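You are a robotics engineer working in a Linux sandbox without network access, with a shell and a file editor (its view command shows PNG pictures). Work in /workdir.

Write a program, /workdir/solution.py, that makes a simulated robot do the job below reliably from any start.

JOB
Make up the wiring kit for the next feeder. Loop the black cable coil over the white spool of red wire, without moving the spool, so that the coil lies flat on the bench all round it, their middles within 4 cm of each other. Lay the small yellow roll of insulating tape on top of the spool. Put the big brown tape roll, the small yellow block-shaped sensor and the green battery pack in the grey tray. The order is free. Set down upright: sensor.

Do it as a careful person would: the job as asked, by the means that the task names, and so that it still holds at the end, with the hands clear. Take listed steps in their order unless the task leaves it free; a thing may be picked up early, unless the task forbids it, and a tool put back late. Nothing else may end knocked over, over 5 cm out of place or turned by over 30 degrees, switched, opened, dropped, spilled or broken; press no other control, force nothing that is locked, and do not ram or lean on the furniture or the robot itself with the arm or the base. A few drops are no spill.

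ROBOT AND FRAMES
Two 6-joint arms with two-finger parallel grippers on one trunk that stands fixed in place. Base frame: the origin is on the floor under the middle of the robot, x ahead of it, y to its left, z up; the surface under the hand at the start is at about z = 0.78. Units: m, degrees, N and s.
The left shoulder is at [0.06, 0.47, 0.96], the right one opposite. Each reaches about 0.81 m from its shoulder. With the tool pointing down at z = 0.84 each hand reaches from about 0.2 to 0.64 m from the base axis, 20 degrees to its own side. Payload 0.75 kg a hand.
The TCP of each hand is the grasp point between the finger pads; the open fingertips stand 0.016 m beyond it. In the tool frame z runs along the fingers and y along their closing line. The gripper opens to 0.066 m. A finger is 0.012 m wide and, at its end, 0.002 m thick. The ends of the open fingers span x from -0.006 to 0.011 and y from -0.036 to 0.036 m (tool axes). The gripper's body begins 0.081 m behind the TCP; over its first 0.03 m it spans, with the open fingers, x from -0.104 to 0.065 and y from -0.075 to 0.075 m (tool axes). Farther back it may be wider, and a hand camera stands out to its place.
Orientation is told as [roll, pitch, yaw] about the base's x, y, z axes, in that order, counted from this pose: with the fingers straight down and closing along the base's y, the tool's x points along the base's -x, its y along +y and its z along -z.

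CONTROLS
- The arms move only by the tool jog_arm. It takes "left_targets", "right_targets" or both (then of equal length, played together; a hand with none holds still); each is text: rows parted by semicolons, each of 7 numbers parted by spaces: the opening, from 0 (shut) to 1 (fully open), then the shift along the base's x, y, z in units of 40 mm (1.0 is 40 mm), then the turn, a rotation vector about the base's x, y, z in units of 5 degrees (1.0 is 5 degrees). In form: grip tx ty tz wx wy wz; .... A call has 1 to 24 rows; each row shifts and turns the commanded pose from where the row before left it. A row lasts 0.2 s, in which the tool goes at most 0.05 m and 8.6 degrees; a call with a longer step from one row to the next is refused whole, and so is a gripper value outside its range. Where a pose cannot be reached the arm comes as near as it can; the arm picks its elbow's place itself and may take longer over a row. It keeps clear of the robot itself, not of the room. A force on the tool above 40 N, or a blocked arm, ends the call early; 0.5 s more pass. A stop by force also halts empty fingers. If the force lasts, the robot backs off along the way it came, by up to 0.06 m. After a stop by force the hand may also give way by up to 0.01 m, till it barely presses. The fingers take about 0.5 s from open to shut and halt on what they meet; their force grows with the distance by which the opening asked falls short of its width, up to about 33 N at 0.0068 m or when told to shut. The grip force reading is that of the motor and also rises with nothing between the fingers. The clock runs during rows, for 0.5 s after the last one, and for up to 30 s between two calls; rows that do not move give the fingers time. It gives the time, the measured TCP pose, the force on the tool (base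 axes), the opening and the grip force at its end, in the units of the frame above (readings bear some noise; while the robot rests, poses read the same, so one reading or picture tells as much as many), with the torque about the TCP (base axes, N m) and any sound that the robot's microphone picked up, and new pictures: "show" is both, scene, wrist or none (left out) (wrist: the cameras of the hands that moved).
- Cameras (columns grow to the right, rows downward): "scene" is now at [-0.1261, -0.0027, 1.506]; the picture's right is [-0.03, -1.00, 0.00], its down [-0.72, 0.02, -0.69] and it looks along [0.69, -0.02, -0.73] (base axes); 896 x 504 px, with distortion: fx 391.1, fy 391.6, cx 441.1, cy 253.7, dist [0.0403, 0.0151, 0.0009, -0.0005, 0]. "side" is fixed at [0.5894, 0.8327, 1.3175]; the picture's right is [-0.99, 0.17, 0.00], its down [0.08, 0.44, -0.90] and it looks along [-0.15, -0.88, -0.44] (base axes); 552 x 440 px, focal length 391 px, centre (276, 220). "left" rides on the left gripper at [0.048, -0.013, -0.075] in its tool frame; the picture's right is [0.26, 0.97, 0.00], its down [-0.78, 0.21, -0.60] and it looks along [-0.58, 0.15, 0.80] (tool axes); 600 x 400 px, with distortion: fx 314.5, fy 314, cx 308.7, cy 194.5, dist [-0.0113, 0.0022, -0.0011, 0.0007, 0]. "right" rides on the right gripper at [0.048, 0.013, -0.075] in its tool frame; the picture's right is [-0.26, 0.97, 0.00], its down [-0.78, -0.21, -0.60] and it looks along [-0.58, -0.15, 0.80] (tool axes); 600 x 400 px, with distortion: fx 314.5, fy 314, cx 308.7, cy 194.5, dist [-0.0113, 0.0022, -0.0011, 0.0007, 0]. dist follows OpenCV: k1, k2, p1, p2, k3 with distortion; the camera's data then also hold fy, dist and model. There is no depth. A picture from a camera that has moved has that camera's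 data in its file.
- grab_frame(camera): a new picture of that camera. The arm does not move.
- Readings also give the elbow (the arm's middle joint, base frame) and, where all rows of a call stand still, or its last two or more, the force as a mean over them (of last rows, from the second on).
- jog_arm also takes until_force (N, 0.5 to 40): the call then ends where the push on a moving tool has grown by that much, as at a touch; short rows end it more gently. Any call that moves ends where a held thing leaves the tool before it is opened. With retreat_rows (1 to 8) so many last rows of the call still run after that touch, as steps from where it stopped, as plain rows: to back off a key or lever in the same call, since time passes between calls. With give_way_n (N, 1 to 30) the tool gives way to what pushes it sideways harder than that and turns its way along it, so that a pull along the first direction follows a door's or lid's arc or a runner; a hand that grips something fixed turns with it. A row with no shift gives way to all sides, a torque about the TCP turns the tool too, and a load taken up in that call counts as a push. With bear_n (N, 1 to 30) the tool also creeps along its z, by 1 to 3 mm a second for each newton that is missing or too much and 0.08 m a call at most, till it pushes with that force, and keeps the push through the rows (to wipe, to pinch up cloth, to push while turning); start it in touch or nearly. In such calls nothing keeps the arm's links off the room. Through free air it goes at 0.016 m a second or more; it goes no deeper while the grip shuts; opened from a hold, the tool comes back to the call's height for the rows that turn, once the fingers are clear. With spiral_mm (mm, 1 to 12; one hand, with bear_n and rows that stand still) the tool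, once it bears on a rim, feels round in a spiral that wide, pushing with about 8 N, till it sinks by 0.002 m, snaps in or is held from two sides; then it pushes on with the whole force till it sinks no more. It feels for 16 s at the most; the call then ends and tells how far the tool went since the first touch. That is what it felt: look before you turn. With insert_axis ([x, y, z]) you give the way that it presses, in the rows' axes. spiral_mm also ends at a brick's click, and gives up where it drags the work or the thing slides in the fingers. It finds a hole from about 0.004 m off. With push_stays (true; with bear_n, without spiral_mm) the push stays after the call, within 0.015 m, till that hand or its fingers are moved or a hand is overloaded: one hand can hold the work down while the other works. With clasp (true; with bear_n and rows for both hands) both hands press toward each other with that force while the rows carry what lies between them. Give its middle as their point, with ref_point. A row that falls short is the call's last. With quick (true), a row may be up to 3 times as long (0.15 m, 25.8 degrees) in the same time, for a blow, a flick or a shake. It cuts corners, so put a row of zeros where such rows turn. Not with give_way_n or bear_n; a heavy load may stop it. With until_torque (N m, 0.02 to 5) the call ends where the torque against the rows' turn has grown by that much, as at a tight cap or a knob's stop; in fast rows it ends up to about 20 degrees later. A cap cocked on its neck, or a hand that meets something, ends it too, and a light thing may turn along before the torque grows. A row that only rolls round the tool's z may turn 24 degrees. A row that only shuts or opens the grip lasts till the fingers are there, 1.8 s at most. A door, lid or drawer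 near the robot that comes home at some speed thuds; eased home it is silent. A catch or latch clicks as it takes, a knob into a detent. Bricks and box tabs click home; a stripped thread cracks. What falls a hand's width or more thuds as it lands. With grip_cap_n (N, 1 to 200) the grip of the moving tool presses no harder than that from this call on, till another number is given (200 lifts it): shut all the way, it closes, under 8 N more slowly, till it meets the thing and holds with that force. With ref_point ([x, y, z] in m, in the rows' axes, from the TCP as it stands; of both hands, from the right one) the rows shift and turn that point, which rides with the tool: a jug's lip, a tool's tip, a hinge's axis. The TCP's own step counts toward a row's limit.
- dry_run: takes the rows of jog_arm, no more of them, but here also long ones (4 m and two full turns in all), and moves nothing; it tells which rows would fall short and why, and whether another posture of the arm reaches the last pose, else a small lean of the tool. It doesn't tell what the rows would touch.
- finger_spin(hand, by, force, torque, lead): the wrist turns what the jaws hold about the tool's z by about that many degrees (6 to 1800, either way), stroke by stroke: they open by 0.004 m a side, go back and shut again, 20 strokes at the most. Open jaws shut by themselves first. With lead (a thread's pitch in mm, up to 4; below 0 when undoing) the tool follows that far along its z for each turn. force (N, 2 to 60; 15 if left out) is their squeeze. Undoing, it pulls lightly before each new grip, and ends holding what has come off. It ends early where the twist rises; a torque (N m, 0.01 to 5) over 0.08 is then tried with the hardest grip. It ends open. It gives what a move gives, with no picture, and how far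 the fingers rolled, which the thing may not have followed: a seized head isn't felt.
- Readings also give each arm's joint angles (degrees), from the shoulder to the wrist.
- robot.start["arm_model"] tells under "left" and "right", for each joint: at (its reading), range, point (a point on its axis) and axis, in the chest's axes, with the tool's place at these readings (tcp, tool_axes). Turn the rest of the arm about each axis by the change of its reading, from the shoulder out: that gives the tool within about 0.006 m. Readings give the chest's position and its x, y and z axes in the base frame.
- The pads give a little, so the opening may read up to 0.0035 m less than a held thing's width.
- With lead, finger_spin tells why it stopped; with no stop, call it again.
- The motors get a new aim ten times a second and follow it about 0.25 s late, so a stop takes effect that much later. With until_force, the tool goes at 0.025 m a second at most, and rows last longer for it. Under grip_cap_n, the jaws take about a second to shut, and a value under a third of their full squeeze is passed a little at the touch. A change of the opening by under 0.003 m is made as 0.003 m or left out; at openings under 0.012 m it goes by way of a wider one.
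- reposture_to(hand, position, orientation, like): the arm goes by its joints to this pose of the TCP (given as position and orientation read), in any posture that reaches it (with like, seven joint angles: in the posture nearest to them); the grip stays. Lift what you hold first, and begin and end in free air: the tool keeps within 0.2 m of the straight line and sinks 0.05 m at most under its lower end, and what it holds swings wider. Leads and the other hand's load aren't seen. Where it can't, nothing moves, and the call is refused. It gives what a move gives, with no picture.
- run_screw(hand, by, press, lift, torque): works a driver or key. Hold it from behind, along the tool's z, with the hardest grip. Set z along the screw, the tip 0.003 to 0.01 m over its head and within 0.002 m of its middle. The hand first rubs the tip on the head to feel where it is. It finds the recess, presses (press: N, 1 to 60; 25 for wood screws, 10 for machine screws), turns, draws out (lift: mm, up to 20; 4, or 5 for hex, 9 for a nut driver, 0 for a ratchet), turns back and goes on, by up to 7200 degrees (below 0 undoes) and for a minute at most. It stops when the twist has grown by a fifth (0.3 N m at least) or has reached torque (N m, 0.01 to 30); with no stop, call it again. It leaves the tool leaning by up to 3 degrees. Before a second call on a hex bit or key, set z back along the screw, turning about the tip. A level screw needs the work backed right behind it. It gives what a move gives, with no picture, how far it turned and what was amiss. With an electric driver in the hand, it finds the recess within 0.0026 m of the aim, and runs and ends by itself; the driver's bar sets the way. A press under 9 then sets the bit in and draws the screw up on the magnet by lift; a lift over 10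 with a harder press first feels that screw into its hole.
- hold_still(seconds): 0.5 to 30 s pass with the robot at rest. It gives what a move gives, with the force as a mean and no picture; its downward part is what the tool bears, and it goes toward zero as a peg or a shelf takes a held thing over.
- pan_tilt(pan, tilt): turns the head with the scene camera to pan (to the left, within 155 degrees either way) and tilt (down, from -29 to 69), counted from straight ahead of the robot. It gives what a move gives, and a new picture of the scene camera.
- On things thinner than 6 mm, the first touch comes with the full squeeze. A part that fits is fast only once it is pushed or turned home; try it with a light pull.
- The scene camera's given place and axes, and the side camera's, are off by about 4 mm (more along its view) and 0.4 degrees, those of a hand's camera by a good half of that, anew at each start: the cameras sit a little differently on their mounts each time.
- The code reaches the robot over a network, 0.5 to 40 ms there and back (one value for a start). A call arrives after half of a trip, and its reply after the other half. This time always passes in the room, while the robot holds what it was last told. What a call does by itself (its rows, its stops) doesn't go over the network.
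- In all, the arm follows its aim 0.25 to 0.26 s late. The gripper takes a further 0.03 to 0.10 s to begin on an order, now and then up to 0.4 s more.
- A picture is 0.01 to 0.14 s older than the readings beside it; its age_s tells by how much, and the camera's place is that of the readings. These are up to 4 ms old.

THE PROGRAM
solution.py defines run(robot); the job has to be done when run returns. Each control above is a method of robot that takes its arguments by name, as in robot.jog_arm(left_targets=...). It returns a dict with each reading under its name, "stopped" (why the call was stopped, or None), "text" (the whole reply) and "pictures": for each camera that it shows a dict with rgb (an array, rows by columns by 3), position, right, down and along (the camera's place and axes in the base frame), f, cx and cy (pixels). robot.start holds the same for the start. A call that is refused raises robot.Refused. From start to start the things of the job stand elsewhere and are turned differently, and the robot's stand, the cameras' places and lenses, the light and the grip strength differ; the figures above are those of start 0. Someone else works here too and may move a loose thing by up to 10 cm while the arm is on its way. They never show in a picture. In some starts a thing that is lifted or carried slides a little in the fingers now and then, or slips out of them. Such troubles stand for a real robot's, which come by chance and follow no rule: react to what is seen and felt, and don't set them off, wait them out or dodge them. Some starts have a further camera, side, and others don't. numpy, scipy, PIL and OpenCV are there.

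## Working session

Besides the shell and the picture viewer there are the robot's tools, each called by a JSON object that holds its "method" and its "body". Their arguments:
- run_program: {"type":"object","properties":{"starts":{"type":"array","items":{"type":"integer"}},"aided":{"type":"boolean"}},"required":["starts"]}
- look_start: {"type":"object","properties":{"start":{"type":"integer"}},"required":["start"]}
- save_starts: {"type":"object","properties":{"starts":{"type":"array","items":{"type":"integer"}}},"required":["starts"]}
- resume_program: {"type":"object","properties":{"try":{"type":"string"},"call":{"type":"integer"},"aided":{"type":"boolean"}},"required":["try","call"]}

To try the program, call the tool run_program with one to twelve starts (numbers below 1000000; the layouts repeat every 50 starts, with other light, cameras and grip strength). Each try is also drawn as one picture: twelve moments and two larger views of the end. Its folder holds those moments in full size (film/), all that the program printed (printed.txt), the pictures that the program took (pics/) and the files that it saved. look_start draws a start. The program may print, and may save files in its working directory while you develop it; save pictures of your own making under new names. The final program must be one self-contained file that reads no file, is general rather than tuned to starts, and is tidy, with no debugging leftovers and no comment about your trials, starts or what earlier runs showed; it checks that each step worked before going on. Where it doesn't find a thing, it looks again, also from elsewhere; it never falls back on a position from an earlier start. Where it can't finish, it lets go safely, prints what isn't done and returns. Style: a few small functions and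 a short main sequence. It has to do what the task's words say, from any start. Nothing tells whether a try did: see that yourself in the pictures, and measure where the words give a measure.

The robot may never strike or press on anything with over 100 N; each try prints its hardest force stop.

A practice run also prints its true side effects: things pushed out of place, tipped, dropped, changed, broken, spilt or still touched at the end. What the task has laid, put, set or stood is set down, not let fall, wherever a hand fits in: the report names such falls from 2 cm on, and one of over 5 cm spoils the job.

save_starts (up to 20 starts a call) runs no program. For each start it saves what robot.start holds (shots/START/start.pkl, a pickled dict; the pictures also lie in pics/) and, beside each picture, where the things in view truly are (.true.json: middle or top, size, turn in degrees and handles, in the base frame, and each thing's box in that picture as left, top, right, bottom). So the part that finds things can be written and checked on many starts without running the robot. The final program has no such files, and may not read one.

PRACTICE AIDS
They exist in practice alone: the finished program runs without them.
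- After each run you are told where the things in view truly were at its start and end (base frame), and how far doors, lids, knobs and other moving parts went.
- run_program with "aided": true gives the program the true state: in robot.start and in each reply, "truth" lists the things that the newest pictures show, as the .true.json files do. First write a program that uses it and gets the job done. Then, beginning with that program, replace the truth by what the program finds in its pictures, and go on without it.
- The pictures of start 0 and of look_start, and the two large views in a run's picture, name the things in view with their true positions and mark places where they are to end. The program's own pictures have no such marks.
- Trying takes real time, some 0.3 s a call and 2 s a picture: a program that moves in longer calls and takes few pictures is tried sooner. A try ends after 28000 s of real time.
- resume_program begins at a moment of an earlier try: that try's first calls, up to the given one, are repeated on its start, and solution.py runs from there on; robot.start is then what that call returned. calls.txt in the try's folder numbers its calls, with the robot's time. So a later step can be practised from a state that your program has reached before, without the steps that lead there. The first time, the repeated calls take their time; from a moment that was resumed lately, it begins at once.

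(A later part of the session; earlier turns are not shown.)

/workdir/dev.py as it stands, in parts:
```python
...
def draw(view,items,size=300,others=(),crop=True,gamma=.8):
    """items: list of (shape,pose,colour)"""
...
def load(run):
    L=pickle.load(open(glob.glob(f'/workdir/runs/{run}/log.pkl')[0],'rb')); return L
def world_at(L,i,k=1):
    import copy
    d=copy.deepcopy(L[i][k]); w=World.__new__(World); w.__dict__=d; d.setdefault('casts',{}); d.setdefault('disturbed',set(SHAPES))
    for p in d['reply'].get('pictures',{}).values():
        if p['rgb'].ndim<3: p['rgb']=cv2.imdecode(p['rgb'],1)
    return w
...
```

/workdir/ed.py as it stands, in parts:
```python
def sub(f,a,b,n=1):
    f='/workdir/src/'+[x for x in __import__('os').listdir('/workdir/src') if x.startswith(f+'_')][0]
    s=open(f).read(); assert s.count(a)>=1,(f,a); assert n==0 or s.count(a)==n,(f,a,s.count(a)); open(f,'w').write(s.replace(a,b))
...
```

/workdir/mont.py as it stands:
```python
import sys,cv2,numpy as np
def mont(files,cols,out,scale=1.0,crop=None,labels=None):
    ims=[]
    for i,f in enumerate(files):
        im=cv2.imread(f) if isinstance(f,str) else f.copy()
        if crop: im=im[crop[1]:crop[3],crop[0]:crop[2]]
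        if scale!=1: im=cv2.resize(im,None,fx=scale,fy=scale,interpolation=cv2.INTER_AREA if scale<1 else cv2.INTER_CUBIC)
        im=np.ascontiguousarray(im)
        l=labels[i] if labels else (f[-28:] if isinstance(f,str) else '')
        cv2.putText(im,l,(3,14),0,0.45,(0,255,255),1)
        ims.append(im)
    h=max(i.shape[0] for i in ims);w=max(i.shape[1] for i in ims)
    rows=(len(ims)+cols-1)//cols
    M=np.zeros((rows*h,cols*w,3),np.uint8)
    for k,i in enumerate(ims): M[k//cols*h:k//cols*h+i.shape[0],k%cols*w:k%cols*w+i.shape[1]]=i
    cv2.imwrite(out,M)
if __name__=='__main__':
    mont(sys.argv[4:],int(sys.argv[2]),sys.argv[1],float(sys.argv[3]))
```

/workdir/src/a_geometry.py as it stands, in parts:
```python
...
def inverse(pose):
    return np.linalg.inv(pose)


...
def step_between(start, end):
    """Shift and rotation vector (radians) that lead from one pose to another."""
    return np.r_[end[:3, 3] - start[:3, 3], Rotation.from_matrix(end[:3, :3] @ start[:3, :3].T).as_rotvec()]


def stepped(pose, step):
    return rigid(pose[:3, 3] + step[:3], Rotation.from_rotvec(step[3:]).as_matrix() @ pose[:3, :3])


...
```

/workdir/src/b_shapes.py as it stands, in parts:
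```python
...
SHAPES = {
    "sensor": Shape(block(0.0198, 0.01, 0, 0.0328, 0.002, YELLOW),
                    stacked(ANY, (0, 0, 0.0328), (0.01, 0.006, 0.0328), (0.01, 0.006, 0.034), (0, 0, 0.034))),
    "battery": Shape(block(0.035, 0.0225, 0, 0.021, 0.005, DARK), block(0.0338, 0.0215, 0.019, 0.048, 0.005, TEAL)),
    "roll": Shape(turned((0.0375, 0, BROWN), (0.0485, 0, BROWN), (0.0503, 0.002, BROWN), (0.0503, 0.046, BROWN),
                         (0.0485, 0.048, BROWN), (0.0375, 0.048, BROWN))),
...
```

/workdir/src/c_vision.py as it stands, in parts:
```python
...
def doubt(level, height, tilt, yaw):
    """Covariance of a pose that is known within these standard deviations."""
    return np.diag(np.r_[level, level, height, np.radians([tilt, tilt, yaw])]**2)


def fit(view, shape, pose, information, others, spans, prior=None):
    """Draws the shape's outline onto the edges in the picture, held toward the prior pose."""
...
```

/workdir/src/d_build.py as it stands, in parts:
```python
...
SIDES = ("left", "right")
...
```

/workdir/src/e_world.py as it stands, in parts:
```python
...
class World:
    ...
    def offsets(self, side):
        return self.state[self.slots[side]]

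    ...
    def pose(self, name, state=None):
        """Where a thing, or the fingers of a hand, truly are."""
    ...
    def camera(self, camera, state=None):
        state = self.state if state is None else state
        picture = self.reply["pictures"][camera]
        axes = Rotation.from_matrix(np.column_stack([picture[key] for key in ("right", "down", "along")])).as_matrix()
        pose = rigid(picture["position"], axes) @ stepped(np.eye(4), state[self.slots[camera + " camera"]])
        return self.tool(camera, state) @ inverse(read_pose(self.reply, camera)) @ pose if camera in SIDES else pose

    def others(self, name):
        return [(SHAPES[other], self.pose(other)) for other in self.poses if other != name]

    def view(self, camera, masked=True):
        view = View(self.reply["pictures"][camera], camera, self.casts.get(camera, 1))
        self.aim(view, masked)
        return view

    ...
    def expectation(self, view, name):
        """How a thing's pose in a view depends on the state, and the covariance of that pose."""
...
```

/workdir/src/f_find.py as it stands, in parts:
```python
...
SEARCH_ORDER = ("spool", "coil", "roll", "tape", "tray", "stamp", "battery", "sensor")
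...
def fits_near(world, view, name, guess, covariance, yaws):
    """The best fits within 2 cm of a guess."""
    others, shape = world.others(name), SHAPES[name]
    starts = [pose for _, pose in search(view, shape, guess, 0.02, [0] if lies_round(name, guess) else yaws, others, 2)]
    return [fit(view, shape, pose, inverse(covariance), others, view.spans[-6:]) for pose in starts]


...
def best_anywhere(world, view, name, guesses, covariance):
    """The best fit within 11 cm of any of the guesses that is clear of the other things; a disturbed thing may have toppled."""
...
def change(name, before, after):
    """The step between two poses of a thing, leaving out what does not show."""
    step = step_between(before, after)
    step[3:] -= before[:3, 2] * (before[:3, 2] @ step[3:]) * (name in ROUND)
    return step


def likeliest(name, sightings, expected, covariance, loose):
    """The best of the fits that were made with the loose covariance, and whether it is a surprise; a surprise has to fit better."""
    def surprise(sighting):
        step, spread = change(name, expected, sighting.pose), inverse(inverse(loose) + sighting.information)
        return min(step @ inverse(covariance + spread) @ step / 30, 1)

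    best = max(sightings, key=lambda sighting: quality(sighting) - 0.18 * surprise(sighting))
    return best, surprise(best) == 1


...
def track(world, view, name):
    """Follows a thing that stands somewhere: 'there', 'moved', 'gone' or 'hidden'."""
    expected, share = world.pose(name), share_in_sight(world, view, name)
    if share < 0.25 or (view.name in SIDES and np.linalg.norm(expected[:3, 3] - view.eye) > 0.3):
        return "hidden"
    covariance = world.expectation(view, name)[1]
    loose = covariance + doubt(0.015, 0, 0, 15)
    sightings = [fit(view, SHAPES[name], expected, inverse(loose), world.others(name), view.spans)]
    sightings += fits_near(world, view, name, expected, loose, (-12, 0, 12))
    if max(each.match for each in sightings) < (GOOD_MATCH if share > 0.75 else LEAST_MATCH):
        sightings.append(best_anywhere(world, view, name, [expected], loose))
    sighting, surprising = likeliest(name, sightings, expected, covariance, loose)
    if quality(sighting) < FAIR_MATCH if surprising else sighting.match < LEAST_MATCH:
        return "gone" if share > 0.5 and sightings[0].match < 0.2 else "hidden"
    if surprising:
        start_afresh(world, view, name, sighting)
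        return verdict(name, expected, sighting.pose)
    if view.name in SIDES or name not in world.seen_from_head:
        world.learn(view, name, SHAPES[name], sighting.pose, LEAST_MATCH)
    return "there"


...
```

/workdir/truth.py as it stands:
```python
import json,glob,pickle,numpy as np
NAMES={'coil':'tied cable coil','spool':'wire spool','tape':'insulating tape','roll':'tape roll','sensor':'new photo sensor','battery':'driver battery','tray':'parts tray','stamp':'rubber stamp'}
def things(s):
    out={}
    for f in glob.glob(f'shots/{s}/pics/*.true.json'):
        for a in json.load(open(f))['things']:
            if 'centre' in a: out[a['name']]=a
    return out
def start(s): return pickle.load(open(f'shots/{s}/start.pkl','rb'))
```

```bash
cd /workdir; export OMP_NUM_THREADS=1; cat > o1.py <<'E'
from dev import *
import sys
rows=[]
for d in sorted(glob.glob('runs/02[0-9]_*')+glob.glob('runs/03*')):
    try: L=pickle.load(open(d+'/log.pkl','rb'))
    except Exception as e: continue
    w=world_at(L,len(L)-1)
    sd=np.sqrt(np.diag(w.covariance))
    print(d[5:],w.offsets('left').round(1),sd[w.slots['left']].round(1),w.offsets('right').round(1),sd[w.slots['right']].round(1))
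    rows.append(np.r_[w.offsets('left'),w.offsets('right')])
rows=np.array(rows); print(rows.mean(0).round(2)); print(rows.std(0).round(2)); print(np.abs(rows).max(0).round(1))
E
timeout 550 python3 o1.py | tail -75; sed -n 50,75p runs/031_start79/out.txt | cut -c1-330; cat src/d_build.py
```

```text
020_start25 [ 0.5 -0.3 -0.8 -1.1  1.5  2.1] [0.2 0.2 0.3 0.2 0.2 0.4] [ 0.3 -0.5 -0.2 -2.4  0.2 -0.2] [0.2 0.2 0.4 0.4 0.4 0.9]
020_start29 [-0.2 -0.2 -0.3  1.2  2.1  4. ] [0.1 0.1 0.2 0.2 0.2 0.3] [ 0.3  0.4  0.3 -0.3 -0.3  2.7] [0.2 0.2 0.3 0.3 0.3 0.6]
020_start3 [ 0.6  0.5 -0.   0.4  0.8 -0.5] [0.2 0.2 0.4 0.4 0.4 0.6] [ 0.3  0.3  0.  -0.1 -1.2  1.1] [0.1 0.2 0.3 0.2 0.3 0.4]
020_start37 [ 0.  -0.2 -0.3 -0.2  1.6 -2.4] [0.1 0.2 0.3 0.2 0.2 0.4] [-0.7 -0.1  0.4  1.5  0.8  0.9] [0.2 0.2 0.4 0.2 0.3 0.5]
020_start38 [-1.4 -0.3 -0.4  3.  -1.9 -1.9] [0.1 0.2 0.3 0.2 0.2 0.4] [-2.2  0.4  0.3  4.4  0.4 -1.4] [0.2 0.3 0.4 0.2 0.3 0.6]
021_start12 [-0.7  0.3  0.8  0.9 -1.7  0. ] [0.1 0.2 0.3 0.2 0.3 0.4] [-1.1  0.1 -0.   1.1  1.6  0.9] [0.2 0.2 0.3 0.4 0.3 0.7]
021_start22 [ 1.5  0.2 -0.2 -3.9  0.8  0.3] [0.1 0.2 0.3 0.2 0.3 0.4] [-1.4  0.2 -0.1  3.   0.7  0.2] [0.2 0.2 0.3 0.4 0.4 0.7]
021_start29 [-0.3 -0.1 -0.3  1.2  1.9  3.8] [0.1 0.2 0.3 0.2 0.2 0.3] [-0.   0.4  0.2  0.1 -0.   2.1] [0.2 0.2 0.3 0.4 0.4 0.6]
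021_start3 [ 0.5  0.3 -0.1  0.4  0.5 -0.8] [0.3 0.3 0.4 0.5 0.4 0.9] [ 0.4  0.3  0.  -0.2 -1.2  1.3] [0.2 0.2 0.3 0.3 0.3 0.5]
021_start37 [ 0.2 -0.2 -0.2 -0.2  1.6 -2.3] [0.1 0.2 0.3 0.2 0.2 0.4] [-0.3 -0.2  0.4  1.3  0.2  0.8] [0.2 0.2 0.3 0.3 0.3 0.6]
021_start38 [-1.4 -0.2 -0.2  3.  -2.  -2.1] [0.1 0.2 0.3 0.2 0.2 0.4] [-2.1  0.3  0.3  4.4  0.4 -1.4] [0.2 0.3 0.4 0.3 0.4 0.6]
022_start20 [ 0.8  0.4  0.1 -2.7 -0.2 -2.7] [0.2 0.2 0.3 0.2 0.2 0.4] [-0.8  0.2  0.5  1.5  0.5  0.5] [0.2 0.2 0.4 0.3 0.4 0.5]
022_start21 [-1.5  0.3  0.3  3.8 -1.3 -0.8] [0.2 0.2 0.4 0.2 0.3 0.5] [ 0.7  0.1  0.2 -0.5 -1.6 -0.8] [0.2 0.2 0.3 0.4 0.4 0.6]
022_start23 [ 0. -0.  0.  0. -0. -0.] [1.3 0.6 0.6 3.  1.3 2.7] [-0.9  0.2 -0.3  0.3  0.5  2.1] [0.3 0.3 0.4 0.3 0.4 0.6]
022_start24 [-0.9 -0.1 -0.1  3.1  0.3 -2.6] [0.2 0.2 0.3 0.2 0.3 0.5] [-0.4  0.1  0.3  1.4 -0.4 -0.7] [0.2 0.3 0.4 0.4 0.4 0.7]
022_start26 [-1.  -0.3 -0.3  4.   1.2 -1.1] [0.1 0.1 0.3 0.2 0.3 0.3] [ 0.8  0.3  0.2  0.1 -1.5 -2. ] [0.3 0.2 0.4 0.4 0.4 1.1]
022_start30 [ 0.1  0.1 -0.4  0.8  0.8 -0.6] [0.2 0.2 0.3 0.3 0.3 0.5] [-0.4  0.4 -0.2  2.9 -1.9 -1.7] [0.2 0.3 0.4 0.3 0.4 0.6]
022_start32 [-0.3  0.2  0.4 -1.5 -2.9 -0.6] [0.2 0.2 0.3 0.2 0.2 0.5] [ 0.7 -0.3  0.5 -3.6 -0.1  2. ] [0.2 0.3 0.4 0.2 0.3 0.5]
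022_start33 [ 0.6  0.2 -0.1 -1.   1.6 -1.5] [0.2 0.2 0.3 0.2 0.3 0.4] [ 0.4  0.6  0.5  0.  -0.7 -1.1] [0.2 0.2 0.3 0.4 0.3 0.7]
022_start34 [-0.7  0.2  0.   1.8 -0.3  0.1] [0.1 0.2 0.3 0.2 0.2 0.4] [ 0.9 -0.  -0.1 -2.5 -0.1  1.2] [0.2 0.2 0.3 0.3 0.3 0.6]
022_start35 [-0.3  0.1 -0.2  0.4  0.7  3.5] [0.2 0.2 0.3 0.2 0.3 0.4] [ 1.1 -0.1 -0.2 -2.7 -0.1  0.7] [0.2 0.2 0.3 0.4 0.4 0.7]
022_start36 [ 0.3  0.2  0.1 -0.9  0.4  5.2] [0.2 0.2 0.3 0.2 0.3 0.4] [ 1.7 -0.1 -0.4 -4.4  0.3  3.1] [0.2 0.2 0.3 0.3 0.3 0.5]
022_start53 [ 0.7  0.5  0.   0.3  0.3 -0.8] [0.3 0.3 0.4 0.4 0.4 0.6] [ 0.3  0.3 -0.  -0.3 -1.3  0.8] [0.1 0.2 0.3 0.3 0.3 0.4]
023_start1 [ 0. -0. -0. -0. -0. -0.] [1.3 0.6 0.6 3.  1.3 2.7] [ 1.8  0.2  0.5 -4.3 -0.8  4.6] [0.3 0.2 0.3 0.2 0.3 0.4]
023_start2 [ 0. -0.  0. -0. -0. -0.] [1.3 0.6 0.6 3.  1.3 2.7] [ 0.4  0.1  0.3  0.1  0.5 -0.6] [0.3 0.2 0.3 0.4 0.4 0.7]
023_start23 [ 0. -0.  0.  0. -0. -0.] [1.3 0.6 0.6 3.  1.3 2.7] [-0.6  0.3  0.2  0.9  0.4  1.9] [0.3 0.3 0.3 0.3 0.3 0.5]
023_start26 [-0. -0. -0.  0. -0. -0.] [1.3 0.6 0.6 3.  1.3 2.7] [ 0.   0.1 -0.2 -0.2 -1.8 -2.2] [0.3 0.3 0.5 0.4 0.4 0.6]
023_start4 [ 0.  0. -0.  0.  0.  0.] [1.3 0.6 0.6 3.  1.3 2.7] [-0.3 -0.   0.2  0.6 -0.5  0.2] [0.2 0.2 0.4 0.3 0.3 0.5]
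023_start5 [ 0.  0.  0. -0.  0. -0.] [1.3 0.6 0.6 3.  1.3 2.7] [ 0.2  0.1  0.1  0.1 -0.3  1. ] [0.3 0.2 0.4 0.3 0.3 0.6]
024_start1 [ 0. -0. -0. -0. -0. -0.] [1.3 0.6 0.6 3.  1.3 2.7] [ 1.6  0.   0.3 -4.2 -0.7  4.5] [0.3 0.3 0.4 0.4 0.4 0.6]
024_start2 [ 0. -0.  0. -0. -0. -0.] [1.3 0.6 0.6 3.  1.3 2.7] [ 0.1 -0.1 -0.3  0.1  0.9 -1.5] [0.3 0.3 0.4 0.3 0.3 0.6]
024_start23 [ 0. -0.  0.  0. -0. -0.] [1.3 0.6 0.6 3.  1.3 2.7] [-0.9  0.2 -0.   0.8  0.4  1.9] [0.3 0.3 0.4 0.3 0.4 0.6]
024_start6 [ 0. -0.  0. -0. -0. -0.] [1.3 0.6 0.6 3.  1.3 2.7] [-0.8  0.2  0.1  2.7  0.4  1.4] [0.3 0.2 0.3 0.4 0.4 0.6]
024_start7 [ 0.  0.  0. -0. -0. -0.] [1.3 0.6 0.6 3.  1.3 2.7] [-0.5  0.1  0.2  0.7  0.   1.8] [0.3 0.2 0.4 0.4 0.4 0.6]
025_start23 [ 0.2 -0.  -0.5 -0.7  1.5  3.3] [0.2 0.2 0.3 0.2 0.3 0.5] [-0.3  0.2 -0.1  0.7  0.4  2.2] [0.2 0.3 0.4 0.3 0.3 0.5]
025_start39 [-1.   0.4  0.1  1.3 -0.3  1.1] [0.2 0.2 0.3 0.2 0.3 0.4] [ 0.5  0.3  0.6 -2.7  0.8 -1.5] [0.2 0.2 0.3 0.3 0.3 0.6]
025_start50 [ 0.7  0.4  0.2 -2.3 -0.  -0.1] [0.1 0.2 0.4 0.2 0.3 0.4] [-0.2 -0.   0.5  0.7  0.1 -1.5] [0.2 0.2 0.3 0.4 0.4 0.7]
025_start51 [-1.  -0.5 -0.7  1.5 -1.1  0.5] [0.2 0.2 0.3 0.2 0.3 0.4] [ 1.3 -0.1 -0.2 -4.3 -0.5  4.2] [0.2 0.2 0.4 0.3 0.3 0.5]
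025_start52 [ 1.1  0.3  0.1 -3.5  1.  -3. ] [0.1 0.2 0.3 0.2 0.3 0.4] [-0.  -0.   0.1 -0.1  0.3 -0.9] [0.2 0.2 0.4 0.3 0.3 0.5]
025_start54 [-0.9  0.2  0.   3.5  2.4 -2. ] [0.2 0.2 0.3 0.2 0.3 0.5] [ 0.2  0.1  0.2  0.5 -0.6  0.8] [0.2 0.2 0.3 0.2 0.3 0.5]
025_start55 [ 0.1  0.2 -0.2  0.   1.4  1.2] [0.1 0.2 0.3 0.2 0.3 0.4] [-0.2 -0.2  0.   0.3 -0.5  2.3] [0.2 0.2 0.4 0.3 0.4 0.7]
025_start56 [ 0.   0.2  0.5  0.3 -0.7  2. ] [0.2 0.2 0.3 0.3 0.3 0.5] [-1.1  0.4  0.1  2.8  0.5  1. ] [0.2 0.2 0.3 0.3 0.3 0.6]
025_start57 [-1.1  0.3  0.4  2.8 -0.6  0.4] [0.1 0.2 0.3 0.2 0.3 0.4] [-0.3 -0.1  0.1  1.3 -0.1  0.8] [0.2 0.2 0.4 0.3 0.4 0.6]
025_start58 [-0.8  0.3  0.1  1.6 -0.  -2.2] [0.2 0.2 0.3 0.2 0.3 0.4] [-0.1  0.1  0.1 -0.1  1.3 -0.3] [0.2 0.2 0.3 0.3 0.4 0.7]
025_start59 [-0.3  0.1  0.4  1.5 -0.  -1.5] [0.1 0.2 0.3 0.2 0.2 0.3] [ 0.2  0.1 -0.2 -1.   0.9 -1.8] [0.2 0.2 0.3 0.3 0.3 0.6]
025_start61 [-1.3 -0.2  0.1  4.5  0.7 -0.4] [0.1 0.2 0.3 0.2 0.3 0.4] [ 0.6  0.4  0.4 -0.7  0.2  0.1] [0.1 0.2 0.3 0.3 0.3 0.5]
026_start60 [ 0.1  0.2 -0.1  1.1  2.2  0.1] [0.1 0.2 0.3 0.3 0.3 0.5] [-1.2  0.6  0.5  3.7  1.1  1.2] [0.1 0.2 0.3 0.3 0.3 0.4]
026_start62 [-0.5  0.   0.1  0.8 -1.1  0.2] [0.1 0.2 0.3 0.2 0.2 0.4] [-1.3 -0.7 -0.3  1.4  1.1  0.1] [0.3 0.2 0.3 0.4 0.4 0.8]
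026_start63 [-2.4 -0.  -0.2  5.5 -2.6 -2.1] [0.2 0.2 0.4 0.2 0.3 0.4] [-0.3 -0.1 -0.3  0.9 -0.1 -2.1] [0.2 0.3 0.4 0.3 0.4 0.7]
026_start64 [-0.8 -0.2 -0.2  3.1  1.1 -0.2] [0.2 0.2 0.3 0.2 0.2 0.4] [ 0.4  0.3  0.3  0.3 -1.3 -4.2] [0.2 0.2 0.3 0.3 0.3 0.5]
026_start65 [ 1.   0.2 -0.1 -3.9  0.2 -2.5] [0.2 0.2 0.3 0.2 0.2 0.4] [ 0.1 -0.1 -0.2 -0.3  0.6  0.7] [0.2 0.2 0.3 0.3 0.3 0.5]
026_start66 [ 0.3  0.1 -0.3 -0.7  0.2  1.5] [0.2 0.2 0.3 0.2 0.3 0.4] [-0.2  0.3  0.2  0.6 -1.   3.7] [0.2 0.2 0.3 0.3 0.3 0.6]
026_start67 [ 0.4  0.4  0.1 -2.   1.2 -0.2] [0.1 0.2 0.3 0.3 0.3 0.4] [ 1.1 -0.1  0.1 -4.4  1.4 -0.6] [0.2 0.2 0.3 0.3 0.4 0.6]
026_start68 [ 0.9  0.3  0.1 -2.9 -0.3  3.3] [0.2 0.2 0.3 0.2 0.2 0.4] [-0.9  0.7  0.5  1.2  0.5 -1.8] [0.2 0.2 0.4 0.2 0.3 0.5]
026_start69 [-0.6 -0.  -0.4  1.1 -1.6 -2.7] [0.2 0.2 0.3 0.3 0.3 0.5] [-0.7  0.1 -0.2  2.4 -2.4  1.2] [0.2 0.2 0.4 0.3 0.3 0.6]
026_start70 [ 0.9  0.2 -0.2 -2.8 -0.2 -2.5] [0.2 0.2 0.3 0.2 0.2 0.4] [-0.8  0.1  0.1  1.5  1.   0.7] [0.2 0.2 0.4 0.3 0.3 0.6]
026_start71 [-1.8  0.3  0.1  3.8 -1.  -1. ] [0.2 0.2 0.4 0.2 0.3 0.5] [ 0.7  0.1  0.2 -0.5 -1.3 -0.7] [0.2 0.2 0.3 0.3 0.3 0.6]
026_start72 [ 1.5  0.4  0.3 -4.3  0.5  0. ] [0.1 0.2 0.2 0.2 0.2 0.4] [-1.2  0.5  0.4  3.   0.6  0.5] [0.2 0.2 0.3 0.4 0.4 0.7]
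029_start65 [ 1.1  0.1 -0.  -3.8 -0.4 -2.2] [0.2 0.1 0.2 0.2 0.2 0.3] [-0.4 -0.4 -0.5 -0.9  1.1  0.4] [0.3 0.3 0.4 0.4 0.4 0.8]
029_start73 [ 0.6 -0.3 -0.7 -1.1  1.8  3.7] [0.1 0.2 0.3 0.2 0.2 0.3] [-0.3  0.2 -0.   0.8  0.6  2.1] [0.2 0.2 0.3 0.3 0.4 0.6]
029_start74 [-1.  -0.2 -0.3  3.1  0.2 -2.8] [0.2 0.1 0.2 0.2 0.2 0.3] [-0.3  0.2  0.   1.6 -0.1 -0.7] [0.2 0.2 0.4 0.3 0.4 0.5]
029_start75 [ 0.3 -0.4 -0.7 -1.   1.3  1.9] [0.1 0.1 0.2 0.2 0.2 0.3] [ 0.9 -0.1  0.  -3.1  0.4  2.6] [0.2 0.2 0.4 0.5 0.5 0.9]
030_start65 [ 0.7  0.1 -0.1 -3.9 -0.1 -2.3] [0.2 0.2 0.3 0.2 0.2 0.4] [ 0.   0.2  0.  -1.   1.1  2.3] [0.2 0.3 0.3 0.3 0.3 0.5]
030_start73 [ 0.5 -0.1 -0.3 -1.2  1.7  3.8] [0.2 0.2 0.3 0.2 0.3 0.4] [-0.2  0.3  0.3  0.8  0.5  2.7] [0.2 0.2 0.4 0.3 0.4 0.6]
030_start74 [-1.  -0.1 -0.2  3.   0.5 -2.5] [0.2 0.2 0.3 0.2 0.2 0.4] [-0.4  0.1 -0.   2.2  0.1 -0.9] [0.2 0.2 0.4 0.4 0.4 0.7]
030_start75 [ 0.3 -0.1 -0.5 -0.9  1.5  1.9] [0.1 0.2 0.3 0.2 0.2 0.3] [ 1.2  0.2  0.5 -3.4  0.   4.5] [0.2 0.2 0.4 0.4 0.4 0.9]
031_start76 [-0.8 -0.2 -0.4  4.   1.2 -0.9] [0.1 0.2 0.3 0.2 0.3 0.4] [ 0.7  0.1  0.1 -0.  -2.  -2. ] [0.2 0.2 0.4 0.4 0.4 0.8]
031_start77 [ 0.5  0.1  0.2 -0.1 -0.   0.2] [0.2 0.2 0.3 0.2 0.3 0.5] [-1.4  0.2  0.3  4.4 -1.1  0.9] [0.2 0.2 0.3 0.3 0.3 0.6]
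031_start78 [ 1.5  0.2  0.  -3.8  0.1 -0.2] [0.2 0.2 0.3 0.2 0.2 0.4] [-0.7  0.  -0.3  1.6  1.2 -0.5] [0.2 0.2 0.3 0.3 0.4 0.6]
031_start79 [ 0.1 -0.1 -0.1  1.1  1.9  2.8] [0.1 0.2 0.3 0.3 0.2 0.4] [-0.2 -0.   0.1  0.2 -0.5  1.6] [0.2 0.2 0.4 0.5 0.4 0.7]
031_start80 [ 0.5 -0.1 -0.   0.7  0.  -0.2] [0.2 0.2 0.3 0.3 0.4 0.4] [-0.3  0.2 -0.4  3.1 -2.3 -1.5] [0.2 0.2 0.3 0.3 0.4 0.6]
031_start81 [-1.3 -0.5 -0.7  4.1  0.5 -0.2] [0.2 0.2 0.3 0.3 0.3 0.5] [ 0.9 -0.1  0.  -2.2 -0.1  1.8] [0.2 0.2 0.4 0.3 0.3 0.5]
[-0.09  0.05 -0.08  0.32  0.24 -0.07 -0.1   0.11  0.09  0.21 -0.04  0.58]
[0.8  0.22 0.3  2.25 1.11 1.88 0.84 0.23 0.26 2.11 0.93 1.77]
[2.4 0.5 0.8 5.5 2.9 5.2 2.2 0.7 0.6 4.4 2.4 4.6]
  L24 c132 t359 l spoo@s:0.60/0.9 coil@s:0.69/1.0 roll@s:0.77/1.0 tape@s:0.73/1.0 tray@s:0.57/0.9 stam@s:0.77/1.0 batt@s:0.64/0.6 sens@s:0.67/1.0 roll@l:moved0.53/0.5e(13,-39,0) batt@l:0.45/0.5e(2,0,0,8d) sens@l:0.71/1.0e(7,-5,1,8d)
  L25 c134 t366 l spoo@s:0.60/0.9 coil@s:0.69/1.0 roll@s:moved0.75/1.0e(2,-3,0) tape@s:0.73/1.0 tray@s:0.57/0.9 stam@s:0.75/1.0 sens@s:0.66/0.5 sens@l:0.50/1.0e(6,-5,1,8d)
  L26 c139 t374 l spoo@s:0.59/0.9 coil@s:0.69/1.0 roll@s:0.75/1.0 tape@s:0.73/1.0 tray@s:0.57/0.9 stam@s:0.74/1.0 sens@s:0.74/0.2 sens@l:0.50/1.0e(4,-5,1,8d)
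    shut c140 width 0.0387 32.8
  L27 c143 t381 l spoo@s:0.60/0.9 coil@s:0.67/1.0 roll@s:0.73/1.0 tape@s:0.73/1.0 tray@s:0.56/0.9 stam@s:0.77/1.0 batt@s:0.63/0.4 sens@l*:0.56/0.7e(0,-5,4,8d tilt 4/1)
DROP sensor 0.6 c 145
    !! 146 None ['heard: thud']
    shut c147 width 0.0 25.9
Setback: dropped on purpose
  L28 c152 t402 survey spoo@s:0.60/0.9 coil@s:0.69/1.0 roll@s:0.68/1.0 tape@s:0.73/1.0 tray@s:0.56/0.9 stam@s:0.76/1.0 batt@s:0.62/1.0 sens@s:found0.62/1.0e(10,0,-2,85d tilt 0/90)
PLAN sensor left cost 2.8 tilt 30 w 0.020 q [-33.  25.  44.  16.  44. -31.] goal [0.632 0.144 0.784]
  L29 c156 t425 l spoo@s:0.60/0.9 coil@s:0.68/1.0 roll@s:0.71/1.0 tape@s:0.72/1.0 tray@s:0.59/0.9 stam@s:0.75/1.0 batt@s:0.63/1.0 sens@s:0.51/0.4 tray@l:0.18/0.4e(1,-3,0,-1d) sens@l:0.47/1.0e(7,-5,-2,87d tilt 0/90) WAYUP sens@l:moved0.59/1.0e(1,-6,0,-35d tilt 90/90)
Setback: the sensor is not where it was (moved)
PLAN sensor left cost 4.4 tilt 51 w 0.020 q [ -3.  28.  62. -36.  95. 142.] goal [0.465 0.33  0.784]
  L30 c162 t450 l spoo@s:0.60/0.9 coil@s:0.68/1.0 roll@s:0.72/1.0 tape@s:0.73/1.0 tray@s:0.59/0.9 stam@s:0.77/1.0 batt@s:0.62/1.0 sens@s:0.59/1.0 tray@l:0.37/0.4e(1,-5,0,2d) batt@l:moved0.38/0.6e(9,-14,0,4d) sens@l:0.56/1.0e(1,-5,0,-32d tilt 90/90) WAYUP sens@l:0.56/1.0e(1,-5,0,-32d tilt 90/90)
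  L31 c164 t457 l spoo@s:0.60/0.9 coil@s:0.69/1.0 roll@s:0.73/1.0 tape@s:0.73/1.0 tray@s:0.59/0.9 stam@s:0.70/0.8 batt@s:moved0.64/1.0e(3,-2,0,-2d) sens@s:0.55/0.4 tray@l:0.50/0.4e(1,-5,0,3d) batt@l:0.55/0.3e(2,-7,0,2d) sens@l:0.51/1.0e(1,-4,0,-22d tilt 90/90) WAYUP sens@l:0.51/1.0e(1,-4,0,-22d tilt 90/90)
  L32 c168 t466 l spoo@s:0.60/0.9 coil@s:0.69/1.0 roll@s:0.75/1.0 tape@s:0.72/1.0 tray@s:0.61/0.9 stam@s:0.72/0.7 batt@s:0.63/1.0 tray@l:0.69/0.3e(0,-4,0,3d) sens@l:0.43/1.0e(-1,-3,0,-12d tilt 90/90) WAYUP sens@l:moved0.70/1.0e(0,1,0,38d tilt 90/90)
Setback: the sensor is not where it was (moved)
PLAN sensor left cost 7.7 tilt 23 w 0.020 q [ -32.   42.   76.   20.   70. -131.] goal [0.465 0.282 0.8  ]
  L33 c175 t497 l spoo@s:0.60/0.9 coil@s:0.68/1.0 roll@s:0.73/1.0 tape@s:0.72/1.0 tray@s:0.58/0.9 stam@s:0.74/1.0 batt@s:0.61/1.0 sens@s:0.32/0.6 tray@l:moved0.56/0.3e(35,-10,0,4d) sens@l:0.56/1.0e(1,-1,0,37d tilt 90/90) WAYUP sens@l:0.56/1.0e(1,-1,0,37d tilt 90/90)
  L34 c178 t506 l spoo@s:0.60/0.9 coil@s:0.67/1.0 roll@s:0.74/1.0 tape@s:0.72/1.0 tray@s:moved0.55/0.9e(2,2,0,-1d) stam@s:0.72/0.9 batt@s:0.64/1.0 sens@s:0.57/0.5 sens@l:0.35/0.9e(2,-2,0,37d tilt 90/90) WAYUP sens@l:moved0.52/0.9e(1,-2,0,13d tilt 90/90)
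Setback: the sensor is not where it was (moved)
PLAN sensor left cost 4.1 tilt 51 w 0.020 q [ -3.  28.  62. -36.  95. 142.] goal [0.465 0.33  0.784]
  L35 c186 t533 l spoo@s:0.60/0.9 coil@s:0.68/1.0 roll@s:0.71/1.0 tape@s:0.72/1.0 tray@s:0.57/1.0 stam@s:0.74/1.0 batt@s:0.62/1.0 sens@s:0.65/1.0 tray@l:0.33/0.4e(2,-1,0,3d) batt@l:0.28/0.5e(1,-7,0,3d) sens@l:0.63/1.0e(0,-3,0,7d tilt 90/90) WAYUP sens@l:0.63/1.0e(0,-3,0,7d tilt 90/90)
  L36 c189 t542 l spoo@s:0.60/0.9 coil@s:0.66/1.0 roll@s:0.74/1.0 tape@s:0.72/1.0 tray@s:0.59/0.9 stam@s:0.73/0.9 batt@s:0.64/1.0 sens@s:0.51/0.5 tray@l:moved0.63/0.3e(15,-5,0,3d) batt@l:0.57/0.3e(1,-7,0,3d) sens@l:0.59/1.0e(0,-3,0,8d tilt 90/90) WAYUP sens@l:0.59/1.0e(0,-3,0,8d tilt 90/90)
  L37 c196 t557 l spoo@s:0.61/0.9 coil@s:0.68/1.0 roll@s:0.76/1.0 tape@s:0.72/1.0 tray@s:0.22/0.9 stam@s:0.70/0.8 batt@s:0.62/1.0 tray@l:0.66/0.3e(15,-5,0,3d) sens@l:0.57/1.0e(0,-2,0,17d tilt 90/90) WAYUP sens@l:0.73/1.0e(-2,0,0,-31d tilt 90/90)
# ---------------------------------------------------------------- the robot's build

SIDES = ("left", "right")
SHOULDERS = {"left": np.array([0.06, 0.47, 0.96]), "right": np.array([0.06, -0.47, 0.96])}
UPPER_ARM, FOREARM, HAND, FULL_OPENING = 0.30594, 0.3, 0.1997, 0.066
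FINGERS_DOWN = np.diag([-1.0, 1.0, -1.0])
FLANGE = np.array([[0.0, 0, 1], [0, 1, 0], [-1, 0, 0]])
# Joints: bearing of the arm, rise of the upper arm, bend of the elbow, then the wrist's roll, pitch and spin.
JOINTS_LOW, JOINTS_HIGH = np.array([-150, 12, 36, -150, 10, -165]), np.array([150, 150, 155, 150, 120, 165])
# Cross-sections of a finger and of its knuckle: z, least x, greatest x, thickness.
FINGER = [(0.016, -0.0017, 0.0085, 0.001), (-0.022, -0.0095, 0.0165, 0.0157), (-0.06, -0.02, 0.0255, 0.025)]
PAD, FINGERTIP = np.array([0.0034, 0, 0.004]), np.array([0.0034, 0, 0.016])
KNUCKLE = [(-0.0445, 0.0, 0.027, 0.045), (-0.06, 0.0, 0.029, 0.045)]
DECK = np.column_stack(grid(np.linspace(0.05, 0.15, 8), np.linspace(-0.2, 0.2, 12), BENCH))
DECK_COLOUR, FINGER_COLOUR = (1.05, 1, 0.96), (0.96, 1, 0.895)


def elbow_and_wrist(side, joints):
    upper, fore = turn("ZY", joints[..., 0], -joints[..., 1]), turn("ZY", joints[..., 0], joints[..., 2] - joints[..., 1])
    elbow = SHOULDERS[side] + UPPER_ARM * upper[..., 0]
    return elbow, rigid(elbow + FOREARM * fore[..., 0], fore)


def tool_at(side, joints):
    wrist = elbow_and_wrist(side, joints)[1]
    rotation = wrist[..., :3, :3] @ turn("XYX", *np.moveaxis(joints[..., 3:], -1, 0)) @ FLANGE
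    return rigid(wrist[..., :3, 3] + HAND * rotation[..., 2], rotation)


def joints_for(side, tool):
    wrist = tool[..., :3, 3] - HAND * tool[..., :3, 2] - SHOULDERS[side]
    bend = np.arccos(np.clip((np.sum(wrist**2, -1) - UPPER_ARM**2 - FOREARM**2) / (2 * UPPER_ARM * FOREARM), -1, 1))
    rise = np.arcsin(unit(wrist)[..., 2]) + np.arctan2(FOREARM * np.sin(bend), UPPER_ARM + FOREARM * np.cos(bend))
    rest = np.swapaxes(turn("ZY", bearing(wrist), np.degrees(bend - rise)), -1, -2) @ tool[..., :3, :3] @ FLANGE.T
    return np.degrees(np.stack([np.radians(bearing(wrist)), rise, bend, np.arctan2(rest[..., 1, 0], -rest[..., 2, 0]),
                                np.arccos(np.clip(rest[..., 0, 0], -1, 1)), np.arctan2(rest[..., 0, 1], rest[..., 0, 2])], -1))


def joint_margin(joints):
    return np.minimum(joints - JOINTS_LOW, JOINTS_HIGH - joints).min(-1)


def read_pose(reply, side):
    return rigid(reply[side + "_position"], turn("ZYX", *reply[side + "_orientation"][::-1]) @ FINGERS_DOWN)


def finger_sections(sections, width, sign):
    return [oblong((high - low) / 2, thickness / 2, z) + [(high + low) / 2, sign * (width + thickness) / 2, 0]
            for z, low, high, thickness in sections]


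def fingertips(width):
    """The front half of both fingers, as a shape in the tool frame."""
    parts = []
    for sign in (-1, 1):
        tip, root = finger_sections(FINGER[:2], width, sign)
        parts.append([(loop, DARK) for loop in (np.tile(root.mean(0), (4, 1)), root, tip, np.tile(tip.mean(0), (4, 1)))])
    return Shape(*parts)


def finger_corners(tool, width):
    """Corners of the convex parts that hide things from the hand's own camera."""
    return [apply(tool, np.vstack(finger_sections(sections, width, sign)))
            for sections in (FINGER, KNUCKLE) for sign in (-1, 1)]


def arm_corners(side, tool, width):
    """Corners of the convex parts of an arm that hide things from the head camera."""
    elbow, wrist = elbow_and_wrist(side, joints_for(side, tool))
    cube = np.array(list(itertools.product((-1, 1), repeat=3)))
    links = [np.vstack([start + 0.03 * cube, end + 0.03 * cube])
             for start, end in ((SHOULDERS[side], elbow), (elbow, wrist[:3, 3]))]
    body = [cube * [0.045, 0.08, 0.025] + [0.015, 0, -0.085], cube * [0.06, 0.035, 0.065] + [-0.015, 0, -0.16]]
    return links + [apply(tool, corners) for corners in body] + finger_corners(tool, width)
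```

```bash
cd /workdir; export OMP_NUM_THREADS=1; cat > o2.py <<'E'
from dev import *
import dev
L=load('031_start79')
ims=[]
for i,name in ((1,'tray'),(4,'tray'),(24,'roll')):
    w=world_at(L,i,0)
    v=w.view('scene')
    for n in SEARCH_ORDER: track(w,v,n)
    v=w.view('left'); expected=w.pose(name); sl,cov=w.expectation(v,name); loose=cov+doubt(.015,0,0,15)
    print('sd',np.sqrt(np.diag(cov))[:3].round(4),np.degrees(np.sqrt(np.diag(cov))[3:]).round(1), 'cam',w.state[w.slots['left camera']].round(4))
    st=w.state.copy(); st[w.slots['left']]=[-0.3,-0.1,-0.3,1.2,1.9,3.8]
    true=v.camera@inverse(w.camera('left',st))@expected
    ss=[fit(v,SHAPES[name],expected,inverse(loose),w.others(name),v.spans)]+fits_near(w,v,name,expected,loose,(-12,0,12))+[best_anywhere(w,v,name,[expected],loose),fit(v,SHAPES[name],true,inverse(loose),w.others(name),v.spans),fit(v,SHAPES[name],true,inverse(cov),w.others(name),v.spans,expected),fit(v,SHAPES[name],expected,inverse(cov),w.others(name),(40,28,20,14,10,7,5,3,2,2),expected)]
    s=step_between(expected,true); print('true',(s[:3]*1000).round(),np.degrees(s[3:]).round(1),s@inverse(cov)@s)
    for a in ss:
        s=change(name,expected,a.pose); sp=inverse(inverse(loose)+a.information)
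        print(round(a.match,2),round(a.shown,2),(s[:3]*1000).round(),np.degrees(s[3:]).round(1),round(s@inverse(cov+sp)@s,1))
    ims.append(draw(v,[(SHAPES[name],expected,(0,255,255)),(SHAPES[name],true,(0,255,0)),(SHAPES[name],max(ss[:4],key=quality).pose,(0,0,255))],600,w.others(name),crop=False,gamma=.7))
cv2.imwrite('v/a.png',np.hstack(ims))
E
python3 o2.py
```

```text
sd [0.014  0.0182 0.0106] [2.9 2.  3.3] cam [ 0.0004 -0.0026 -0.0006  0.0016  0.0003  0.0002]
true [11. -5.  9.] [-3.7 -0.4  3.7] 3.2015237437056725
0.29 0.7 [16. -1. -5.] [ 2.4 -1.   4.7] 13.2
0.17 0.58 [-5. -9.  3.] [-0.4 -0.  -6.8] 6.1
0.43 0.72 [23. -4. -5.] [ 2.8 -1.7  9.9] 38.2
0.47 0.49 [ 16. -25.   4.] [ 1.3 -2.9  8.9] 32.4
0.65 0.59 [12. -4.  8.] [-4.3 -1.   3.6] 5.6
0.54 0.6 [10. -3. 10.] [-3.1 -0.7  4. ] 2.9
0.38 0.66 [19. -3. -5.] [-1.5  0.4  4.3] 7.7
sd [0.0098 0.0124 0.0022] [0.9 0.8 2.4] cam [ 0.0005 -0.0026 -0.0006  0.0018  0.0002 -0.    ]
true [ 11. -11.  15.] [-6.7  0.8  5.9] 119.70096879361358
0.3 0.64 [ 14. -10.   1.] [ 0.3 -0.3  6.9] 18.3
0.47 0.68 [21. -8.  1.] [-0.1 -0.2 11.6] 38.9
0.13 0.46 [ -1. -19.  -0.] [-0.1 -0.  -7.6] 10.9
0.48 0.66 [ 22. -11.   0.] [ 0.1 -0.1 12. ] 44.7
0.65 0.54 [ 12. -10.  14.] [-7.  -0.2  6.2] 106.8
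0.32 0.66 [ 19. -10.   1.] [-1.8  0.2  8. ] 23.3
0.34 0.66 [19. -9. -0.] [-1.7  0.2  8.3] 24.0
sd [0.0069 0.0051 0.0034] [1.1 1.3 1.3] cam [ 0.0004 -0.0026 -0.0006  0.002   0.0002  0.0001]
true [ 19. -30.  16.] [-3.2  1.6  7.8] 128.7621472542495
0.06 0.32 [-6. -2.  0.] [ 0.2  0.3 -0. ] 0.8
0.15 0.36 [ -7. -33.   1.] [-0.1  0.1  0. ] 30.7
0.06 0.44 [16. 22. -0.] [ 0.  0. -0.] 13.3
0.5 0.43 [  9. -40.   5.] [ 0.2  0.7 -0. ] 78.3
0.77 0.39 [ 15. -31.  16.] [-3.2  1.5  0. ] 76.7
0.72 0.39 [ 14. -33.  13.] [-2.3  0.7  0. ] 71.5
0.72 0.39 [ 14. -33.  13.] [-2.3  0.7  0. ] 71.4
```

View /workdir/v/a.png

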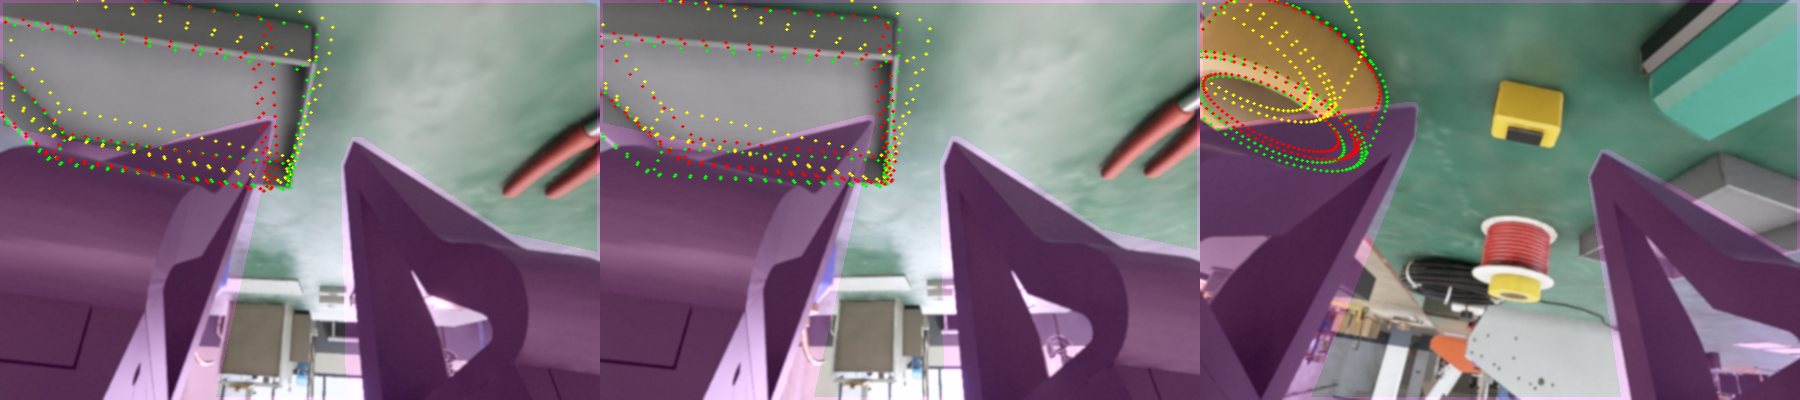

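```bash
cd /workdir; export OMP_NUM_THREADS=1; cat > o3.py <<'E'
from dev import *
import dev,sys,os,copy
from multiprocessing import Pool
SD=np.array([.8,.25,.3,2.2,1.1,1.9])*1.25
def cases():
    out=[]
    for d in sorted(glob.glob('runs/02[2567]_*')+glob.glob('runs/03[01]*')+glob.glob('runs/021_*')):
        L=pickle.load(open(d+'/log.pkl','rb')); fin=world_at(L,len(L)-1); lines=open(d+'/out.txt').read().split('\n')
        for side in SIDES:
            if d.endswith('start79') or d.startswith('runs/030'): continue
            for i in range(1,len(L)):
                if side in L[i][0]['reply'].get('pictures',{}) and L[i][0]['reply']['time']==L[i][1]['reply']['time']:
                    k=[n for n,l in enumerate(lines) if l.startswith(f'  L{i} ')][0]
                    name=[l.split()[1] for l in lines[:k] if l.startswith('PLAN')][-1]
                    if name in SHAPES: out.append((d[5:],side,name,L[i][0],fin.offsets(side).copy()))
                    break
    L=load('031_start79'); out.append(('79','left','tray',L[1][0],np.array([-0.3,-0.1,-0.3,1.2,1.9,3.8])))
    return out
if not os.path.exists('first.pkl'): pickle.dump(cases(),open('first.pkl','wb'))
C=pickle.load(open('first.pkl','rb'))
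def one(k):
    run,side,name,d,true=C[k]; rng=np.random.default_rng(k); res=[]
    w0=world_at([(d,)],0,0); v=w0.view('scene')
    for n in SEARCH_ORDER:
        if n in w0.poses: track(w0,v,n)
    for t in range(12 if name=='tray' else 3):
        w=copy.deepcopy(w0); off=rng.normal(size=6)*SD; off[0]=-.3*off[3]+.4*off[0]
        w.state[w.slots[side]]=true-off
        v=w.view(side); t0=time.time(); news={n:track(w,v,n) for n in SEARCH_ORDER if n in w.poses}
        e=w.offsets(side)-true; m=e@inverse(w.covariance[w.slots[side],w.slots[side]]+np.eye(6)*.3**2)@e
        bad=[n+':'+s for n,s in news.items() if s in('moved','gone')]
        res.append((m,bad,news[name],time.time()-t0))
    return run,side,name,res
if __name__=='__main__':
    tot=collections.Counter(); T=[]
    with Pool(2) as P:
        for run,side,name,res in P.imap(one,range(len(C))):
            for m,bad,nw,t in res:
                tot[name,'n']+=1; tot[name,'wrong']+=m>25; tot[name,'news']+=nw!='there'; T.append(t)
            if any(m>25 or bad or nw!='there' for m,bad,nw,t in res): print(run,side,name,[(round(m),*bad) for m,bad,nw,t in res if m>25 or bad or nw!='there'])
    print(sorted(tot.items()),np.mean(T))
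E
time timeout 570 python3 o3.py
```

```text
021_start22 left tray [(26,)]
021_start3 right tray [(38,)]
022_start26 left tray [(3,), (5,), (4,)]
025_start50 left tray [(35, 'tray:moved')]
025_start54 left tray [(3,), (3,)]
025_start55 left tray [(62,), (41,), (30,), (77,), (102,), (10, 'battery:moved'), (32,), (45,), (29, 'battery:moved')]
025_start59 left tray [(33,), (28,), (63,)]
026_start62 left tray [(27,)]
026_start65 right tape [(21, 'sensor:gone'), (11, 'sensor:gone'), (17, 'sensor:gone')]
031_start76 left tray [(3,), (6,), (3,)]
[(('coil', 'n'), 6), (('coil', 'news'), 0), (('coil', 'wrong'), np.int64(0)), (('roll', 'n'), 75), (('roll', 'news'), 0), (('roll', 'wrong'), np.int64(0)), (('sensor', 'n'), 6), (('sensor', 'news'), 0), (('sensor', 'wrong'), np.int64(0)), (('tape', 'n'), 129), (('tape', 'news'), 0), (('tape', 'wrong'), np.int64(0)), (('tray', 'n'), 252), (('tray', 'news'), 9), (('tray', 'wrong'), np.int64(15))] 0.45643561569034546
real	2m50.842s
user	5m26.923s
sys	0m1.791s
```

```bash
cd /workdir; export OMP_NUM_THREADS=1; cat ed.py; cat > e1.py <<'E'
from ed import *
sub('f','''    sightings = [fit(view, SHAPES[name], expected, inverse(loose), world.others(name), view.spans)]
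    sightings += fits_near(world, view, name, expected, loose, (-12, 0, 12))
''','''    sightings = [fit(view, SHAPES[name], start, inverse(loose), world.others(name), view.spans, expected)
                 for start in likely_poses(expected, covariance, 16 * (view.name in SIDES))]
    sightings += fits_near(world, view, name, expected, loose, (-12, 0, 12))
''')
sub('f','''def likeliest(''','''def likely_poses(expected, covariance, count):
    """The expected pose and, if it is uncertain by more than 5 mm, so many that are drawn round it."""
    steps = np.random.default_rng(0).multivariate_normal(np.zeros(6), covariance, count * (np.trace(covariance[:3, :3]) > 0.005**2))
    return [expected, *(stepped(expected, step) for step in steps)]


def likeliest(''')
E
python3 e1.py; time timeout 575 python3 o3.py
```

```text
def sub(f,a,b,n=1):
    f='/workdir/src/'+[x for x in __import__('os').listdir('/workdir/src') if x.startswith(f+'_')][0]
    s=open(f).read(); assert s.count(a)>=1,(f,a); assert n==0 or s.count(a)==n,(f,a,s.count(a)); open(f,'w').write(s.replace(a,b))
def between(f,a,b,new):
    f='/workdir/src/'+[x for x in __import__('os').listdir('/workdir/src') if x.startswith(f+'_')][0]
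    s=open(f).read(); i=s.index(a); j=s.index(b,i+1) if b else len(s); open(f,'w').write(s[:i]+new+s[j:])
022_start26 left tray [(3,), (5,), (4,)]
022_start35 left tray [(38,)]
025_start50 left tray [(36, 'tray:moved')]
025_start54 left tray [(3,), (3,)]
025_start55 left tray [(62,), (40,), (30,), (77,), (98,), (32,), (25,)]
026_start65 right tape [(21, 'sensor:gone'), (11, 'sensor:gone'), (17, 'sensor:gone')]
031_start76 left tray [(3,), (6,), (3,)]
[(('coil', 'n'), 6), (('coil', 'news'), 0), (('coil', 'wrong'), np.int64(0)), (('roll', 'n'), 75), (('roll', 'news'), 0), (('roll', 'wrong'), np.int64(0)), (('sensor', 'n'), 6), (('sensor', 'news'), 0), (('sensor', 'wrong'), np.int64(0)), (('tape', 'n'), 129), (('tape', 'news'), 0), (('tape', 'wrong'), np.int64(0)), (('tray', 'n'), 252), (('tray', 'news'), 9), (('tray', 'wrong'), np.int64(9))] 1.8785073237541394
real	8m26.518s
user	16m25.483s
sys	0m2.394s
```

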